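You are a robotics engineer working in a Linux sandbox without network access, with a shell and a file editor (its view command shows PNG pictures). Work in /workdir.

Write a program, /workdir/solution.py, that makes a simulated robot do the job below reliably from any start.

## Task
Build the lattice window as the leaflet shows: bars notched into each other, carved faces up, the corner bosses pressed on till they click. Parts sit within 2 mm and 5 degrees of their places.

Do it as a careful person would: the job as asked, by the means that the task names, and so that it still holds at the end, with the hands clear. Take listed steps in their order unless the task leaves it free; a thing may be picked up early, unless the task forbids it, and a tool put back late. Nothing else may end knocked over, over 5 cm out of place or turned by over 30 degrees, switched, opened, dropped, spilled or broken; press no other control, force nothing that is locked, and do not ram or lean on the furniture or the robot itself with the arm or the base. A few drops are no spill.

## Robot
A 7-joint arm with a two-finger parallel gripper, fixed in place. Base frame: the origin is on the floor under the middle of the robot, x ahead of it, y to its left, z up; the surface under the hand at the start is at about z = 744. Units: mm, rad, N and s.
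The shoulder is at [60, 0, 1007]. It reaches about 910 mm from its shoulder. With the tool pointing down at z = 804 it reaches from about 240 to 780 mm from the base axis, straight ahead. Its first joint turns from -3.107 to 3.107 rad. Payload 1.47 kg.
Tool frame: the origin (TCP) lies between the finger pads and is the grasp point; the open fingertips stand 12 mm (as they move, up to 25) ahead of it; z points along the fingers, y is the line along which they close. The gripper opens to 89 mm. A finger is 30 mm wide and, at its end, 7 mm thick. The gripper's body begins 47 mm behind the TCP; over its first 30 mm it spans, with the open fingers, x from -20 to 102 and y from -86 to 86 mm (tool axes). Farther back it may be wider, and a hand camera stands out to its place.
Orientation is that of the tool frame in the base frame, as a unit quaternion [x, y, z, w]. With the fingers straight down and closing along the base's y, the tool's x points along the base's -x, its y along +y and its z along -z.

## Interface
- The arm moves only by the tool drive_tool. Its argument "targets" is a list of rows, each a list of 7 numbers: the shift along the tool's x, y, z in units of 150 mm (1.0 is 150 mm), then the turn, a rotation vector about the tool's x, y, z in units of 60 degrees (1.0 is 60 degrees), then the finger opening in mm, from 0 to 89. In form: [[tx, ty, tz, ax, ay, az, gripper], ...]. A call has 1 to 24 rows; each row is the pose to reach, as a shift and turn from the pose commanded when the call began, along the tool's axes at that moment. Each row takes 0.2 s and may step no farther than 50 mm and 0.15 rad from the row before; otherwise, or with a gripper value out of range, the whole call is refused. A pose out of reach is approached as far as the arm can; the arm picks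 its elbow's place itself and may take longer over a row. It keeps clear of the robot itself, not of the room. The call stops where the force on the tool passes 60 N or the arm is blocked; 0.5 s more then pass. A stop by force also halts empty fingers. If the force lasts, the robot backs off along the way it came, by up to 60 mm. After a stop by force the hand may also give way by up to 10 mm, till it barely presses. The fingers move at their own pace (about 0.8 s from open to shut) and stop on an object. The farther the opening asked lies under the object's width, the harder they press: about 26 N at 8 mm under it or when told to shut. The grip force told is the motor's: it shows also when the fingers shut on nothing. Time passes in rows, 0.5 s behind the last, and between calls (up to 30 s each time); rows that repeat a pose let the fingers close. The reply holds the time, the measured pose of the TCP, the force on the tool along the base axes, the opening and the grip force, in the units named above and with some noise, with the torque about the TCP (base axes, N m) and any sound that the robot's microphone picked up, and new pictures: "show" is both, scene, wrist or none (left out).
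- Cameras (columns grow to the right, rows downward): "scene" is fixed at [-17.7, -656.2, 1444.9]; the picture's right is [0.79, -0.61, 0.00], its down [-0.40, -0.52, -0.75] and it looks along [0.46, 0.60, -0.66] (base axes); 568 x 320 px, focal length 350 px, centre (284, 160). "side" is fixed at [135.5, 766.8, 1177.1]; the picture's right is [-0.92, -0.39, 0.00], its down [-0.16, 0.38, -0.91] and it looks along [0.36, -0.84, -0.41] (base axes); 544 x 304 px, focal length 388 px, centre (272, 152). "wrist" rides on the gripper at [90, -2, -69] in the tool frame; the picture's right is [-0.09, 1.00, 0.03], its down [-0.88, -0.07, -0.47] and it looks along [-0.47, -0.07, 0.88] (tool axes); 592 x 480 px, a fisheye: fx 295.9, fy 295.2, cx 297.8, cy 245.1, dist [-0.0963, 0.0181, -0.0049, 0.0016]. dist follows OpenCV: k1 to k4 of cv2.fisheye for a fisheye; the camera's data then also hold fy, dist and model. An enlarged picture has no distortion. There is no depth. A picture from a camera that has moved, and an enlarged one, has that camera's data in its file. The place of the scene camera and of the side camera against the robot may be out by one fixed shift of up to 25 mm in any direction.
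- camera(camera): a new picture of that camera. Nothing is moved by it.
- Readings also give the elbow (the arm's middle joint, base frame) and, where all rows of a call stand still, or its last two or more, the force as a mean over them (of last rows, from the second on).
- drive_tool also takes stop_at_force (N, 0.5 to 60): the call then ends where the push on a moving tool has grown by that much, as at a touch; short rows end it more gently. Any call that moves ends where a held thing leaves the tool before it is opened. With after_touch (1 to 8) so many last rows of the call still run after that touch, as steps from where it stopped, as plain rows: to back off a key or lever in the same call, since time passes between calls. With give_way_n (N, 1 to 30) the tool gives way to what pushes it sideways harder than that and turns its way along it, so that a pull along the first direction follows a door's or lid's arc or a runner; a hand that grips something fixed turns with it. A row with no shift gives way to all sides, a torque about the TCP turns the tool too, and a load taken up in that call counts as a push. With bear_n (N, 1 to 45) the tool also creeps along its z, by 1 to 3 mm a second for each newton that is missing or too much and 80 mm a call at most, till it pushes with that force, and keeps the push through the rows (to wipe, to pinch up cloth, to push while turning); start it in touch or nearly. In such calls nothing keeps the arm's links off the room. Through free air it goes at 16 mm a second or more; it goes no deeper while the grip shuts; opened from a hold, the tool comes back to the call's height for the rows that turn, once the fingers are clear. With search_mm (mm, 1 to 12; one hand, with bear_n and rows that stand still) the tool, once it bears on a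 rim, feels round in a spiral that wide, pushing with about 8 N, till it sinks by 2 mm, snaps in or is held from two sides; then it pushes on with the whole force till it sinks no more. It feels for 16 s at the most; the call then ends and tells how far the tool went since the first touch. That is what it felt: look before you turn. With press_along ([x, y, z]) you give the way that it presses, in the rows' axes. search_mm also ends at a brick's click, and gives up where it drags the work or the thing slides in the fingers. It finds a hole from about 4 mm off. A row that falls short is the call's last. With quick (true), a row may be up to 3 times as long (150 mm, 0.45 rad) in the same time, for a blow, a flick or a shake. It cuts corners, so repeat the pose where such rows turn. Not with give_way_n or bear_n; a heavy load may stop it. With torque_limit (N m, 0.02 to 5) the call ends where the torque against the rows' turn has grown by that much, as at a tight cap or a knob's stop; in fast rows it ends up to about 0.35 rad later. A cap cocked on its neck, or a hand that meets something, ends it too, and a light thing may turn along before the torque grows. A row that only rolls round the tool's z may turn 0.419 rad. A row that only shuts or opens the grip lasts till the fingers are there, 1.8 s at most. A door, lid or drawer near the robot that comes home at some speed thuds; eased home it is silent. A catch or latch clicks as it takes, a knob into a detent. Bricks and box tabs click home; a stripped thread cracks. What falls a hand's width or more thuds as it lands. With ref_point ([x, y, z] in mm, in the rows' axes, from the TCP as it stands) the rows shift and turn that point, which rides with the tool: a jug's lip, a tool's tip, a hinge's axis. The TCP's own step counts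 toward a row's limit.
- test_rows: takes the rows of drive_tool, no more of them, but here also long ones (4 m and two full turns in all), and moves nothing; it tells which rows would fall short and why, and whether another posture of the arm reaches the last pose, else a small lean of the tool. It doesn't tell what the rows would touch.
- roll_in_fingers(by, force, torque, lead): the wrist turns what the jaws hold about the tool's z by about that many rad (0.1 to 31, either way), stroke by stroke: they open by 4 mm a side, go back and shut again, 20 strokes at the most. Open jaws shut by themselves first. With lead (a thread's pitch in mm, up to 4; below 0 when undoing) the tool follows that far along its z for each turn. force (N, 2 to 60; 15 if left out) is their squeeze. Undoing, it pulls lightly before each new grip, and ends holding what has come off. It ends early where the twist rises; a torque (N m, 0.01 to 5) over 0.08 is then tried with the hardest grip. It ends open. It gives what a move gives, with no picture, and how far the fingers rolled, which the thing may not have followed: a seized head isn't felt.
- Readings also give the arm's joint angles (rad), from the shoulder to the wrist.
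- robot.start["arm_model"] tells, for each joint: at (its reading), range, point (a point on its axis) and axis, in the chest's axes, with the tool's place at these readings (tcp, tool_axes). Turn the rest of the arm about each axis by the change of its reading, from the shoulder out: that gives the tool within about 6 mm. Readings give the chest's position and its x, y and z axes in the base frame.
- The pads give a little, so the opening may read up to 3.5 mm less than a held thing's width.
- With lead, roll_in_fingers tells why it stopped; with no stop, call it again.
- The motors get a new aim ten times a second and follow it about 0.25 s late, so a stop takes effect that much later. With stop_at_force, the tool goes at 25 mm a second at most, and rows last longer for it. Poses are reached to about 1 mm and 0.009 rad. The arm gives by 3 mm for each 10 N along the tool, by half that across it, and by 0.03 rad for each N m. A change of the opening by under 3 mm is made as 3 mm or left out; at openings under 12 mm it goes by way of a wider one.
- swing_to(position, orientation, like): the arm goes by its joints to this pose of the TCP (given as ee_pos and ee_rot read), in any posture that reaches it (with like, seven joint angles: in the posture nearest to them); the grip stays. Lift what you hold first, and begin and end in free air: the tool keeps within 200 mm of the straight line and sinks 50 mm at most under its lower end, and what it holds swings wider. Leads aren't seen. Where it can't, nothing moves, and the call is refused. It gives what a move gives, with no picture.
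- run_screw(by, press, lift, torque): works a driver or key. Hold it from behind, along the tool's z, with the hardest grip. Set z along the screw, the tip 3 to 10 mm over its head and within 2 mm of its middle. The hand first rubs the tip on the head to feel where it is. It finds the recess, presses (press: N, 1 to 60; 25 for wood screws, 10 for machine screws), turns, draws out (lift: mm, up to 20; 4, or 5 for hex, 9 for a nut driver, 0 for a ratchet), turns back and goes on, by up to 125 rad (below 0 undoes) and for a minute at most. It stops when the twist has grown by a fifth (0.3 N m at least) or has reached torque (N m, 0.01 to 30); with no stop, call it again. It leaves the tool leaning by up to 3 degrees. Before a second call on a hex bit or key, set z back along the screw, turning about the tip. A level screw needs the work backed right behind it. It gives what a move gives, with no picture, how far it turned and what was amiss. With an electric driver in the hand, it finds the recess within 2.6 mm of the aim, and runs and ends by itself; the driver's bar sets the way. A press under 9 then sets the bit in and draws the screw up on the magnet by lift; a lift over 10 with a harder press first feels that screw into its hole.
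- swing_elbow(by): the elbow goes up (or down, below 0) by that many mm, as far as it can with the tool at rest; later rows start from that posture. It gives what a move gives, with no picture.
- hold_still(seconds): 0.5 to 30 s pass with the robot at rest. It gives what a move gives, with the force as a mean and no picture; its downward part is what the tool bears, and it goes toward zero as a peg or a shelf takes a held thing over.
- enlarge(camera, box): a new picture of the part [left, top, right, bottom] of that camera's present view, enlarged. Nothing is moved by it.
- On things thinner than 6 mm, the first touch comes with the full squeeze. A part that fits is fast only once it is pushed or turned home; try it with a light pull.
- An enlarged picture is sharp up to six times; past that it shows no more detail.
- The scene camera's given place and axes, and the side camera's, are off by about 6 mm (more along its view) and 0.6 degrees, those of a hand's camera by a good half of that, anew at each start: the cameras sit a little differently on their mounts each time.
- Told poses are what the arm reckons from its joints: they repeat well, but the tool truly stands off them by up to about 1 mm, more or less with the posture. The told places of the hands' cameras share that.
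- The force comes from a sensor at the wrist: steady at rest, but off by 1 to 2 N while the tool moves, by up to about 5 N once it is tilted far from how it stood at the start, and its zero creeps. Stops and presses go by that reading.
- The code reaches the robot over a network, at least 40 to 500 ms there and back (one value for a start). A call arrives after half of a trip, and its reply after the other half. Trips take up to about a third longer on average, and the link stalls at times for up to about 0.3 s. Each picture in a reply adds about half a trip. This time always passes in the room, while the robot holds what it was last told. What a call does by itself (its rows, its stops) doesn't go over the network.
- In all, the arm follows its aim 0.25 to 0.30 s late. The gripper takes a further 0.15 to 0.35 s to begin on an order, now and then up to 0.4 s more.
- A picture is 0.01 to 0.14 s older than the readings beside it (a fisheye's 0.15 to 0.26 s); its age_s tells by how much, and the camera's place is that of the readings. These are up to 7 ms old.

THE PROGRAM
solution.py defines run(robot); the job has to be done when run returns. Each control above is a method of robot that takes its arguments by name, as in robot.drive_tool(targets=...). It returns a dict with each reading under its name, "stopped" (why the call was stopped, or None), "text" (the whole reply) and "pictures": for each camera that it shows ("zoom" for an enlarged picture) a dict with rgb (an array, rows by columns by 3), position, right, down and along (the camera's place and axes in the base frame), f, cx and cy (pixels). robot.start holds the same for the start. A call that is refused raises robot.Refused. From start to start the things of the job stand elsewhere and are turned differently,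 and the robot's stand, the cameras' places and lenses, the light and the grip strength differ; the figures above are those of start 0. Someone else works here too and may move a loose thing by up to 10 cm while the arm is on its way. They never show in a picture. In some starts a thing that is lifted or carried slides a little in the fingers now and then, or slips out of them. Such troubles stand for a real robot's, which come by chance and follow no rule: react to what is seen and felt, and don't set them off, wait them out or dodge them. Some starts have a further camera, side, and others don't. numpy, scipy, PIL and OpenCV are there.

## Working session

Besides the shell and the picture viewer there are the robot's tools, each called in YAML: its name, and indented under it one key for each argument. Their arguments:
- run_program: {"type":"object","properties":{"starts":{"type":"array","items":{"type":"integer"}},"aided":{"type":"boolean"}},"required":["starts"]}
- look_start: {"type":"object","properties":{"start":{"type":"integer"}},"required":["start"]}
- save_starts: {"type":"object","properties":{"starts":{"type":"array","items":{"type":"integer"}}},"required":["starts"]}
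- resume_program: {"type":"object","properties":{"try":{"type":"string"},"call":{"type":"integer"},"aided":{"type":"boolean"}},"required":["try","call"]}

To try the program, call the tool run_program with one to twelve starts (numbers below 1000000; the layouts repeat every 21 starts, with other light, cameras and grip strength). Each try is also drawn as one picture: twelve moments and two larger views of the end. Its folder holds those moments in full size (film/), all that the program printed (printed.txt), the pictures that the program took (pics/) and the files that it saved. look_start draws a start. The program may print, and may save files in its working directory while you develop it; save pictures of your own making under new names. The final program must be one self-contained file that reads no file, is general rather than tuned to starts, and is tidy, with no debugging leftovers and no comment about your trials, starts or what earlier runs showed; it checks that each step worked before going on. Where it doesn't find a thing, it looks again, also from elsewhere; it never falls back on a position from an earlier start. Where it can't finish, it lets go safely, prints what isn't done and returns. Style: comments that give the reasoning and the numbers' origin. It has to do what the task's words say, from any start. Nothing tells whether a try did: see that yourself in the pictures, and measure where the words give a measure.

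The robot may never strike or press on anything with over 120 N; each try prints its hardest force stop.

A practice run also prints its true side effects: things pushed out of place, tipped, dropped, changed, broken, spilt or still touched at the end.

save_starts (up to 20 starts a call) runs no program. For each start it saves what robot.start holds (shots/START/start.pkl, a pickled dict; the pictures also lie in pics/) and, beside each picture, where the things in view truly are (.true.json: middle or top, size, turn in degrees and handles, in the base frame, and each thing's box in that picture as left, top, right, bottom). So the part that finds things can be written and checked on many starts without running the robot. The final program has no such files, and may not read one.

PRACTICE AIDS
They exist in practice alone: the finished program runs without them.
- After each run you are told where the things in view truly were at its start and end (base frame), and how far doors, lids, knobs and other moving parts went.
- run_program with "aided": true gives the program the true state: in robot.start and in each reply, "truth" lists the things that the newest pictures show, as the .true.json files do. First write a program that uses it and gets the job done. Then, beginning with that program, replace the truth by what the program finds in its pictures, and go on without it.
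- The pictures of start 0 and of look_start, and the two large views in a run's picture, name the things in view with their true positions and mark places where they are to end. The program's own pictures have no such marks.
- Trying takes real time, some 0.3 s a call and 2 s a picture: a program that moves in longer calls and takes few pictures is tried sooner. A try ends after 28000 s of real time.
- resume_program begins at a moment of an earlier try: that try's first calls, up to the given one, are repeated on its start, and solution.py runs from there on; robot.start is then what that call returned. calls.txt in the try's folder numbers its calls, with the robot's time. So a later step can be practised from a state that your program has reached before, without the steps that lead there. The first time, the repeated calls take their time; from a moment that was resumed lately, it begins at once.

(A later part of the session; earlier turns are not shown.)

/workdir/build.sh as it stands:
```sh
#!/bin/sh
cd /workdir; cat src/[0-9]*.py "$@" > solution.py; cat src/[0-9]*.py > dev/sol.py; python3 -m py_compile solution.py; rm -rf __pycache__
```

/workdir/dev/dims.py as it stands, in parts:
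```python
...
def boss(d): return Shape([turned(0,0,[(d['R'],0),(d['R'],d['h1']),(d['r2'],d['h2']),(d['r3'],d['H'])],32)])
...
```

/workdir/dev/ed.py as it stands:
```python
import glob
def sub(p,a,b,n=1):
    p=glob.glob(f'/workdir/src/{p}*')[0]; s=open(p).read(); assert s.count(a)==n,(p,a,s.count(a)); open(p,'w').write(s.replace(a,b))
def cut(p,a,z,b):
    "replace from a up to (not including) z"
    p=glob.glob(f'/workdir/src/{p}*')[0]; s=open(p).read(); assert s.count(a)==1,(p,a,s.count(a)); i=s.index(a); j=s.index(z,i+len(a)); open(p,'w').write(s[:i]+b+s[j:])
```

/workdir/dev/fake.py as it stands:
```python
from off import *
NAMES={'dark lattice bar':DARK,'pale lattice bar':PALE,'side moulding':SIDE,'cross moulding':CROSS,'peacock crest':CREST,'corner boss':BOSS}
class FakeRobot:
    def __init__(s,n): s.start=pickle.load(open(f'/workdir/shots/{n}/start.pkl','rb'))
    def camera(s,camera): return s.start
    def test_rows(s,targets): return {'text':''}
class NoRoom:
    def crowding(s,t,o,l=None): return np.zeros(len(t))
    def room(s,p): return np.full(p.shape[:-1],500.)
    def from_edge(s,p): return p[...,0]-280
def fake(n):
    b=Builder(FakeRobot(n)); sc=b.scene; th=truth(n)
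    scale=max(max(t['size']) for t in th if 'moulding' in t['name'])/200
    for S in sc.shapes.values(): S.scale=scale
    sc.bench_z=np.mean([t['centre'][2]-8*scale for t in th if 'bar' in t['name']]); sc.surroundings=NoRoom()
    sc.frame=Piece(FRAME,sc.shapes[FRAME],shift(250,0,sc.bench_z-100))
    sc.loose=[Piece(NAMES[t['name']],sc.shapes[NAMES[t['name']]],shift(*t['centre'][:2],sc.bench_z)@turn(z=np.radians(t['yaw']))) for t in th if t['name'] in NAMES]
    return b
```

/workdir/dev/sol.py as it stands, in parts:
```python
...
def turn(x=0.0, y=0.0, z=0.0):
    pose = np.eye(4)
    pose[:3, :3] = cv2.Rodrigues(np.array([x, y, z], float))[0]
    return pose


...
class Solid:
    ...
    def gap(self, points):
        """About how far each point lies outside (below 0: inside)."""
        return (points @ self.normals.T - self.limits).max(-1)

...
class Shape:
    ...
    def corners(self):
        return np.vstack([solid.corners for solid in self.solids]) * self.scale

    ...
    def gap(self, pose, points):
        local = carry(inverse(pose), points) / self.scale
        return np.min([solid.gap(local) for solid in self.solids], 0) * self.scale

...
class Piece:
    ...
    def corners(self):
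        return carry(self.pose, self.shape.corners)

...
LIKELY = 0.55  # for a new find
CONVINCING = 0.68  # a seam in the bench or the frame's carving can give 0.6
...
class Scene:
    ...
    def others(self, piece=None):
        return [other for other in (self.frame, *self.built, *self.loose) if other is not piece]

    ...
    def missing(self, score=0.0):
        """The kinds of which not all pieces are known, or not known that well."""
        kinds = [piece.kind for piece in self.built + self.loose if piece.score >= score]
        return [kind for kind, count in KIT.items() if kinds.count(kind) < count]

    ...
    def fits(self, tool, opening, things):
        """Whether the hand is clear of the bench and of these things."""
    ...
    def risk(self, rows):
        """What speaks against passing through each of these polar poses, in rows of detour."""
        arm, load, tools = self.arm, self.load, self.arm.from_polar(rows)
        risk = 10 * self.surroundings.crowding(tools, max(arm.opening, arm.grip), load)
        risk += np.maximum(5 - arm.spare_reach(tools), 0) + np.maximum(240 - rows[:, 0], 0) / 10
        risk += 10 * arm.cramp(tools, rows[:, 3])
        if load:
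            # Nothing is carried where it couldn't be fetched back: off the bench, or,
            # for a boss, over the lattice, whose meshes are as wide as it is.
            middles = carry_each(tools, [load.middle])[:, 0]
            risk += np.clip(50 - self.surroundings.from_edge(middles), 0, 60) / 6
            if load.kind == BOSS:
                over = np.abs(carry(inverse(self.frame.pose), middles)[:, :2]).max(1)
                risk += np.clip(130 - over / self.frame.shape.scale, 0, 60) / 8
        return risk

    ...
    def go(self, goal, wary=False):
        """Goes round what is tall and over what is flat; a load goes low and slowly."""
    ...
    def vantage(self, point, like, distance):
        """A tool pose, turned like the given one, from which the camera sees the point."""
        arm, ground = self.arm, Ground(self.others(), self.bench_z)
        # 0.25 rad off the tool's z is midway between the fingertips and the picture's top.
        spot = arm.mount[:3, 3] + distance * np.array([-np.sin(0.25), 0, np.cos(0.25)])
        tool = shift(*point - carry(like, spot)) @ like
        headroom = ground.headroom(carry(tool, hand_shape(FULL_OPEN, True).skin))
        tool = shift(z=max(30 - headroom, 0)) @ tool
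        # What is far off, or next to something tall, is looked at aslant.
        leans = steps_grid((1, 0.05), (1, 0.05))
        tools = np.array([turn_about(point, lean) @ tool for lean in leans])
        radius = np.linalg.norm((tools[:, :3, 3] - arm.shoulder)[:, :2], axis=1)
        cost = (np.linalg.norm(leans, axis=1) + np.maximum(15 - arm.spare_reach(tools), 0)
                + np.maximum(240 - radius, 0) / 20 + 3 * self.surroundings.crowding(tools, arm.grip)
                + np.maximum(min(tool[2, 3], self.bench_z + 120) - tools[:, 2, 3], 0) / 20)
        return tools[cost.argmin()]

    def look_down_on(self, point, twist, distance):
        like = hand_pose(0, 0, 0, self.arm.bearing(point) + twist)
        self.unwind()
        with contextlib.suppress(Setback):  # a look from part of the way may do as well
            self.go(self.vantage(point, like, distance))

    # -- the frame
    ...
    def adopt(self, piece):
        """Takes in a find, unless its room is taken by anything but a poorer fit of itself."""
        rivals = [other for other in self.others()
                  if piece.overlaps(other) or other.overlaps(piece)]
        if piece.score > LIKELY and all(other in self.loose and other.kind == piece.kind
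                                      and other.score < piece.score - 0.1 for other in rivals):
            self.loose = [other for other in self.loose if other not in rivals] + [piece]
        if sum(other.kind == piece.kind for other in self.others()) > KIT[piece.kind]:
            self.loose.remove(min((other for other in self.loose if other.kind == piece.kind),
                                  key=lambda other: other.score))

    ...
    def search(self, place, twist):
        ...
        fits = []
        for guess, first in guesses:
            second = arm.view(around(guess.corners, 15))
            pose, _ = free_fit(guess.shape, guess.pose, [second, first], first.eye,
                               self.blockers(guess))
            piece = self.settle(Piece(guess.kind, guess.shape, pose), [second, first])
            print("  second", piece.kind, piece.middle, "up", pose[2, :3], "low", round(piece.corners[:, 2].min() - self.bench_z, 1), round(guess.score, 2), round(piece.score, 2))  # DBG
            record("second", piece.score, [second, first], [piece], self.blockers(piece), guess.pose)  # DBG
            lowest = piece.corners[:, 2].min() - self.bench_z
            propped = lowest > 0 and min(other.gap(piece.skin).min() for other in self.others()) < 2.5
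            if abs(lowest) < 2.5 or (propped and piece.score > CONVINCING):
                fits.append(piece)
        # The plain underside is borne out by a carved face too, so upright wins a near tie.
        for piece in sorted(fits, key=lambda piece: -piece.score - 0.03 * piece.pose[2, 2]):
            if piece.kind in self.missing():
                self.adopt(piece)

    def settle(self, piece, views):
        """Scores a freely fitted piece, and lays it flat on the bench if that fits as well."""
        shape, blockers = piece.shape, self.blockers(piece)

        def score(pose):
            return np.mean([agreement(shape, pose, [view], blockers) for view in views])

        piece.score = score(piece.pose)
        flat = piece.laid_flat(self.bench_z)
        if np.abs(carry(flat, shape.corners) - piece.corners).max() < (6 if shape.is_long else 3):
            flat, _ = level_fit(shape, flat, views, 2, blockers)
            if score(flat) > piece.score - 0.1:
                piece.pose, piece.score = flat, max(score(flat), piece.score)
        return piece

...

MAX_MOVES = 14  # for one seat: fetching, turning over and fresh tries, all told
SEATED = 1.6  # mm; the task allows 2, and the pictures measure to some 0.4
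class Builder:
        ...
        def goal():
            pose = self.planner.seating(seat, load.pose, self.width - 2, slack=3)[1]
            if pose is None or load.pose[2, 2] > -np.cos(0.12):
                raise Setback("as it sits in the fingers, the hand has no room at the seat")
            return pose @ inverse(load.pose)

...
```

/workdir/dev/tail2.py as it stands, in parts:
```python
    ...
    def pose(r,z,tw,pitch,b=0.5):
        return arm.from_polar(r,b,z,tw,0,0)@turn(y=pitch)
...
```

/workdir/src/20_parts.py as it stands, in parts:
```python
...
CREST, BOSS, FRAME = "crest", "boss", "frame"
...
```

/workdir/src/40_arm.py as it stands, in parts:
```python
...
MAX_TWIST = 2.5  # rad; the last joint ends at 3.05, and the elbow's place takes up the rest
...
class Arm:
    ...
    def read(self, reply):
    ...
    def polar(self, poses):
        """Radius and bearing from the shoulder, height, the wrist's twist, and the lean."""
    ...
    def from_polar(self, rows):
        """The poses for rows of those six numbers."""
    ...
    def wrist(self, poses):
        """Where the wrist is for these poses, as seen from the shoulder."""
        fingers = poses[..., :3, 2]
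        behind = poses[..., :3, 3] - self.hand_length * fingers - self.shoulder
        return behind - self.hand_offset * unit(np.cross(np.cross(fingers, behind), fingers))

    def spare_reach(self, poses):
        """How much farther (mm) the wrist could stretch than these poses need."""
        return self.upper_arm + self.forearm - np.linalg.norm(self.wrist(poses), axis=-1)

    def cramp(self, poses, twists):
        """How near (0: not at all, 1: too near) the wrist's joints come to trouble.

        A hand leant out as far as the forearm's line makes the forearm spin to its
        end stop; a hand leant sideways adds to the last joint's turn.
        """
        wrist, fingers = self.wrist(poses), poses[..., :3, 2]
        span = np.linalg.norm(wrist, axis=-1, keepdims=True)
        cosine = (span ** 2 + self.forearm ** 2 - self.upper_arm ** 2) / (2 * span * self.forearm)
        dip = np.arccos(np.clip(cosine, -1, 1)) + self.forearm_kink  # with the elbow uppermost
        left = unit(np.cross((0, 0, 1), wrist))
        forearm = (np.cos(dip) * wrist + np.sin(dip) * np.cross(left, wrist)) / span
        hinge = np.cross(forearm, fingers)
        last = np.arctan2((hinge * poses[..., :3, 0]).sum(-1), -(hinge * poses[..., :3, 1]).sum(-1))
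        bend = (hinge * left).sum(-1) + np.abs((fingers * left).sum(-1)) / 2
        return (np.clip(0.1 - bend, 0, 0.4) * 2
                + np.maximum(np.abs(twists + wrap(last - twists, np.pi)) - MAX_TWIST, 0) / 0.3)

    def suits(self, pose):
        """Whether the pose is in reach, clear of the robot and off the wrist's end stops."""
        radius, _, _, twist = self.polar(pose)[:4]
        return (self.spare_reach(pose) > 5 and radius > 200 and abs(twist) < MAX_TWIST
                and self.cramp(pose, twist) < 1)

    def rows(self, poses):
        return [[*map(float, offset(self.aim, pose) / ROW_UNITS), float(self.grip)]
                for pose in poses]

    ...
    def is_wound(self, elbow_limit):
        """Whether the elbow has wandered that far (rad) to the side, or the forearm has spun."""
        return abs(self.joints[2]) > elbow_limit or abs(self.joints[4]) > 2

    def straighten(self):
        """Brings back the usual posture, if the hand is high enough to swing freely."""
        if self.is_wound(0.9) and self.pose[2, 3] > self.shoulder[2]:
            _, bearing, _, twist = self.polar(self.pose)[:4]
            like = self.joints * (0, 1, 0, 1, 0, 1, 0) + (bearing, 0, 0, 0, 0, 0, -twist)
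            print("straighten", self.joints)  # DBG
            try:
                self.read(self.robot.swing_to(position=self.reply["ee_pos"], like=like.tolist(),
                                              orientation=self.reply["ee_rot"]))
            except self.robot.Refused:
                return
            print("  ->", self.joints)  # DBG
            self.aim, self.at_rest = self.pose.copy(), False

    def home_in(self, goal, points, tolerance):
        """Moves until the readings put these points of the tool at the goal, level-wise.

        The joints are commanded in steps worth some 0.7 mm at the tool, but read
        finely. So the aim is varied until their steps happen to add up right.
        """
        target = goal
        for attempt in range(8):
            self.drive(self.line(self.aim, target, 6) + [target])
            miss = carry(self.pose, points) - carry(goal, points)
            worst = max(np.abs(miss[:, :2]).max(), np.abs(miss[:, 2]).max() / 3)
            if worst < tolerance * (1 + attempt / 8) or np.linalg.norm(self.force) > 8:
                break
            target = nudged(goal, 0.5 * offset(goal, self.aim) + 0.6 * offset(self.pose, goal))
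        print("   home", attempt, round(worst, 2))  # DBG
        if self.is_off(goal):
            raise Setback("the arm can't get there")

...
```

```bash
cd /workdir/dev; python3 - <<'E'
from ed import *
cut('60','''            lowest = piece.corners[:, 2].min() - self.bench_z
            propped''','    def settle(self','''            if self.is_borne(piece):
                fits.append(piece)
        # The plainer face is borne out by the other one too. So in a near tie the carving
        # wins, or the hole under a boss.
        fits.sort(key=lambda piece: piece.pose[2, 2] * (0.1 if piece.kind == BOSS else -0.03)
                  - piece.score)
        for piece in fits:
            if piece.kind in self.missing():
                self.adopt(piece)

    def is_borne(self, piece):
        """Whether a fitted piece rests on something, neither afloat nor sunk into it."""
        lowest = piece.corners[:, 2].min() - self.bench_z
        clear = min(lowest, *(other.gap(piece.skin).min() for other in self.others()))
        touch = min(clear, *(piece.gap(other.skin).min() for other in self.others()))
        return clear > -3 and touch < 2.5 and (lowest < 2.5 or piece.score > CONVINCING)

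''')
sub('60','''        if piece.score > LIKELY and all(other in self.loose and other.kind == piece.kind
                                      and other.score < piece.score - 0.1 for other in rivals):
''','''        if piece.score > LIKELY and all(
                other in self.loose and other.kind == piece.kind
                and other.score < min(piece.score - 0.1, CONVINCING) for other in rivals):
''')
sub('40','''        """How near (0: not at all, 1: too near) the wrist's joints come to trouble.

        A hand leant out as far as the forearm's line makes the forearm spin to its
        end stop; a hand leant sideways adds to the last joint's turn.
''','''        """How near (0: not at all, 1: too near) the joints come to trouble.

        A hand leant out as far as the forearm's line makes the forearm spin to its
        end stop; a hand leant sideways adds to the last joint's turn; and with the
        wrist some 130 mm from the shoulder, the folded arm jams against itself.
''')
sub('40','''        return (np.clip(0.1 - bend, 0, 0.4) * 2
''','''        return (np.clip(0.1 - bend, 0, 0.4) * 2
                + np.maximum(200 - np.linalg.norm(wrist[..., :2], axis=-1), 0) / 70
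''')
cut('40','    def suits(self, pose):','    def rows(self','''    def suits(self, pose):
        """Whether the pose is in reach, clear of the robot and off the wrist's end stops."""
        twist = self.polar(pose)[3]
        return self.spare_reach(pose) > 5 and abs(twist) < MAX_TWIST and self.cramp(pose, twist) < 1

''')
cut('40','    def straighten(self):','    def home_in','''    def swing(self, goal):
        """Goes by the joints, into the usual posture. The hand swings wide on the way."""
        _, bearing, _, twist = self.polar(goal)[:4]
        like = [float(angle) for angle in (bearing, 0, 0, 1.8, 0, 1.2, -twist)]
        print("straighten", self.joints)  # DBG
        with contextlib.suppress(self.robot.Refused):
            self.read(self.robot.swing_to(
                position=goal[:3, 3].tolist(), like=like,
                orientation=Rotation.from_matrix(goal[:3, :3]).as_quat().tolist()))
            self.aim, self.at_rest = self.pose.copy(), False
        print("  ->", self.joints)  # DBG

    def straighten(self):
        """Brings back the usual posture, if the hand is high enough to swing freely."""
        if self.is_wound(0.9) and self.pose[2, 3] > self.shoulder[2]:
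            self.swing(self.pose)

''')
sub('60','''        risk += np.maximum(5 - arm.spare_reach(tools), 0) + np.maximum(240 - rows[:, 0], 0) / 10
        risk += 10 * arm.cramp(tools, rows[:, 3])
''','''        risk += np.maximum(5 - arm.spare_reach(tools), 0) + 10 * arm.cramp(tools, rows[:, 3]) ** 2
''')
cut('60','''        radius = np.linalg.norm((tools[:, :3, 3] - arm.shoulder)[:, :2], axis=1)
        cost = (np.linalg.norm(leans''','''                + np.maximum(min(tool''','''        cost = (np.linalg.norm(leans, axis=1) + np.maximum(15 - arm.spare_reach(tools), 0)
                + 2 * arm.cramp(tools, arm.polar(tools)[:, 3]) ** 2
                + 3 * self.surroundings.crowding(tools, arm.grip)
''')
sub('60','''        with contextlib.suppress(Setback):  # a look from part of the way may do as well
            self.go(self.vantage(point, like, distance))
''','''        goal = self.vantage(point, like, distance)
        try:
            self.go(goal)
        except Setback:  # an arm that has jammed comes free only by its joints
            print("swing")  # DBG
            self.arm.swing(goal)
''')
sub('70','MAX_MOVES = 14','MAX_MOVES = 20')
E
cd ..; ./build.sh; cd dev; python3 - <<'E'
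from fake import *
arm=fake(0).arm
for r in (200,220,240,270,300): 
    p=arm.from_polar([(r,0,800,0,0,0)])[0]; print(r,arm.wrist(p).round(),arm.cramp(p,0).round(2))
E
(python3 right.py > /tmp/d1.txt 2>&1 &  python3 dry.py 0 1 2 3 4 5 6 7 8 9 10 11 12 13 14 16 > /tmp/d2.txt 2>&1; wait); sed 's/along[^>]*>//g' /tmp/d1.txt | tr '\n' ';'; echo; grep -c "NOGRASP\|STUCK" /tmp/d2.txt; cut -c1-12 /tmp/d2.txt | tr '\n' ';'; grep -ho "calibrated \[[^]]*\]" ../runs/02[34]*/printed.txt ../runs/01[4-9]*/printed.txt | tr -d '[]' | awk '{printf "%d ", sqrt(($2-60)^2+$3^2)}'
```

```text
200 [124.   0.  40.] 1.09
220 [144.   0.  40.] 0.8
240 [164.   0.  40.] 0.51
270 [194.   0.  40.] 0.09
300 [224.   0.  40.] 0.0
dark bar [528. 355.] 0.9 6s [480. 320.] w0.0 | [580. 280.] w0.0 | OK;dark bar [637. 291.] 2.7 6s [480. 280.] w0.0 | [480. 380.] w0.0 | OK;pale bar [607. 301.] 3.5 6s [540. 240.] w0.0 | [640. 160.] w0.1 | OK;pale bar [407. 335.] 3.4 5s [440. 340.] w0.0 | [520. 280.] w0.5 | OK;pale bar [482. 339.] 1.9 5s [440. 360.] w0.1 | [400. 420.] w0.0 | OK;pale bar [513. 273.] 2.5 8s [460. 300.] w0.0 | [440. 400.] w0.0 | OK;side moulding [451. 286.] 4.7 7s [460. 220.] w0.4 | [560. 260.] w0.3 | OK;side moulding [470. 309.] 6.2 5s [400. 320.] w0.0 | [380. 380.] w2.0 | OK;cross moulding [640. 332.] 3.4 3s [480. 280.] w0.3 | [500. 400.] w0.0 | OK;cross moulding [469. 276.] 6.1 5s [420. 280.] w0.2 | [540. 260.] w0.4 | OK;crest [529. 272.] 3.9 2s [520. 240.] w0.0 | [540. 240.] w0.0 | OK;crest [594. 321.] 5.8 3s [480. 280.] w0.0 | NOGRASP;boss [410. 313.] 2.9 1s [420. 342.] w0.0 | OK;boss [416. 324.] 5.4 1s [399. 319.] w0.0 | OK;boss [548. 286.] 5.3 6s [480. 280.] w0.3 | [499. 321.] w0.0 | OK;boss [527. 311.] 4.7 6s [460. 300.] w0.6 | [479. 341.] w0.0 | OK;
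0
0 871 10s ;1 967 18s da;2 955 12s da;3 1001 12s c;4 971 11s cr;5 974 13s da;6 867 10s ;7 978 10s bo;8 900 17s cr;9 952 24s da;10 992 16s d;11 908 9s da;12 902 11s c;13 1032 19s ;14 931 10s ;16 976 17s d;457 415 449 397 459 381 483 393 463 492 457 433 440 474 458 491 449 396 460 457 415 413 382 484 457 433 440 474 395 393 464 433 440 457 400 477 450 
```

```bash
cd /workdir && cat build.sh && wc -l src/*.py && ls dev runs 2>/dev/null | head -80
```

```text
#!/bin/sh
cd /workdir; cat src/[0-9]*.py "$@" > solution.py; cat src/[0-9]*.py > dev/sol.py; python3 -m py_compile solution.py; rm -rf __pycache__
   215 src/10_geom.py
   116 src/20_parts.py
   206 src/30_vision.py
   134 src/35_search.py
   295 src/40_arm.py
   179 src/50_bench.py
   154 src/55_room.py
   406 src/60_scene.py
   259 src/65_plan.py
   361 src/70_build.py
  2325 total
dev:
ba.py
boss.py
cal_006_start0.pkl
cal_006_start13.pkl
cal_006_start15.pkl
cal_006_start8.pkl
dig.py
dims.py
dims0.py
dry.py
ed.py
fake.py
lefts.py
lib0.py
mont.py
o1
o2
off.py
q.sh
real.py
right.py
see.py
see2.py
show.sh
sol.py
t1.py
t10.py
t11.py
t12.py
t13.py
t14.py
t15.py
t16.py
t2.py
t20.py
t21.py
t22.py
t23.py
t3.py
t4.py
t5.py
t6.py
t7.py
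t8.py
t9.py
tail1.py
tail2.py
tail3.py
tail_dbg.py
tail_hem.py
tail_survey.py
tail_tip.py
util.py
v004.pkl
v005.pkl

runs:
002_start0
003_start0
004_start0
005_start0
006_start0
006_start13
006_start15
006_start8
007_start0
008_start0
010_start0
010_start6
011_start6
012_start0
013_start0
014_start13
014_start8
015_start1
015_start2
015_start3
015_start9
016_start0
```

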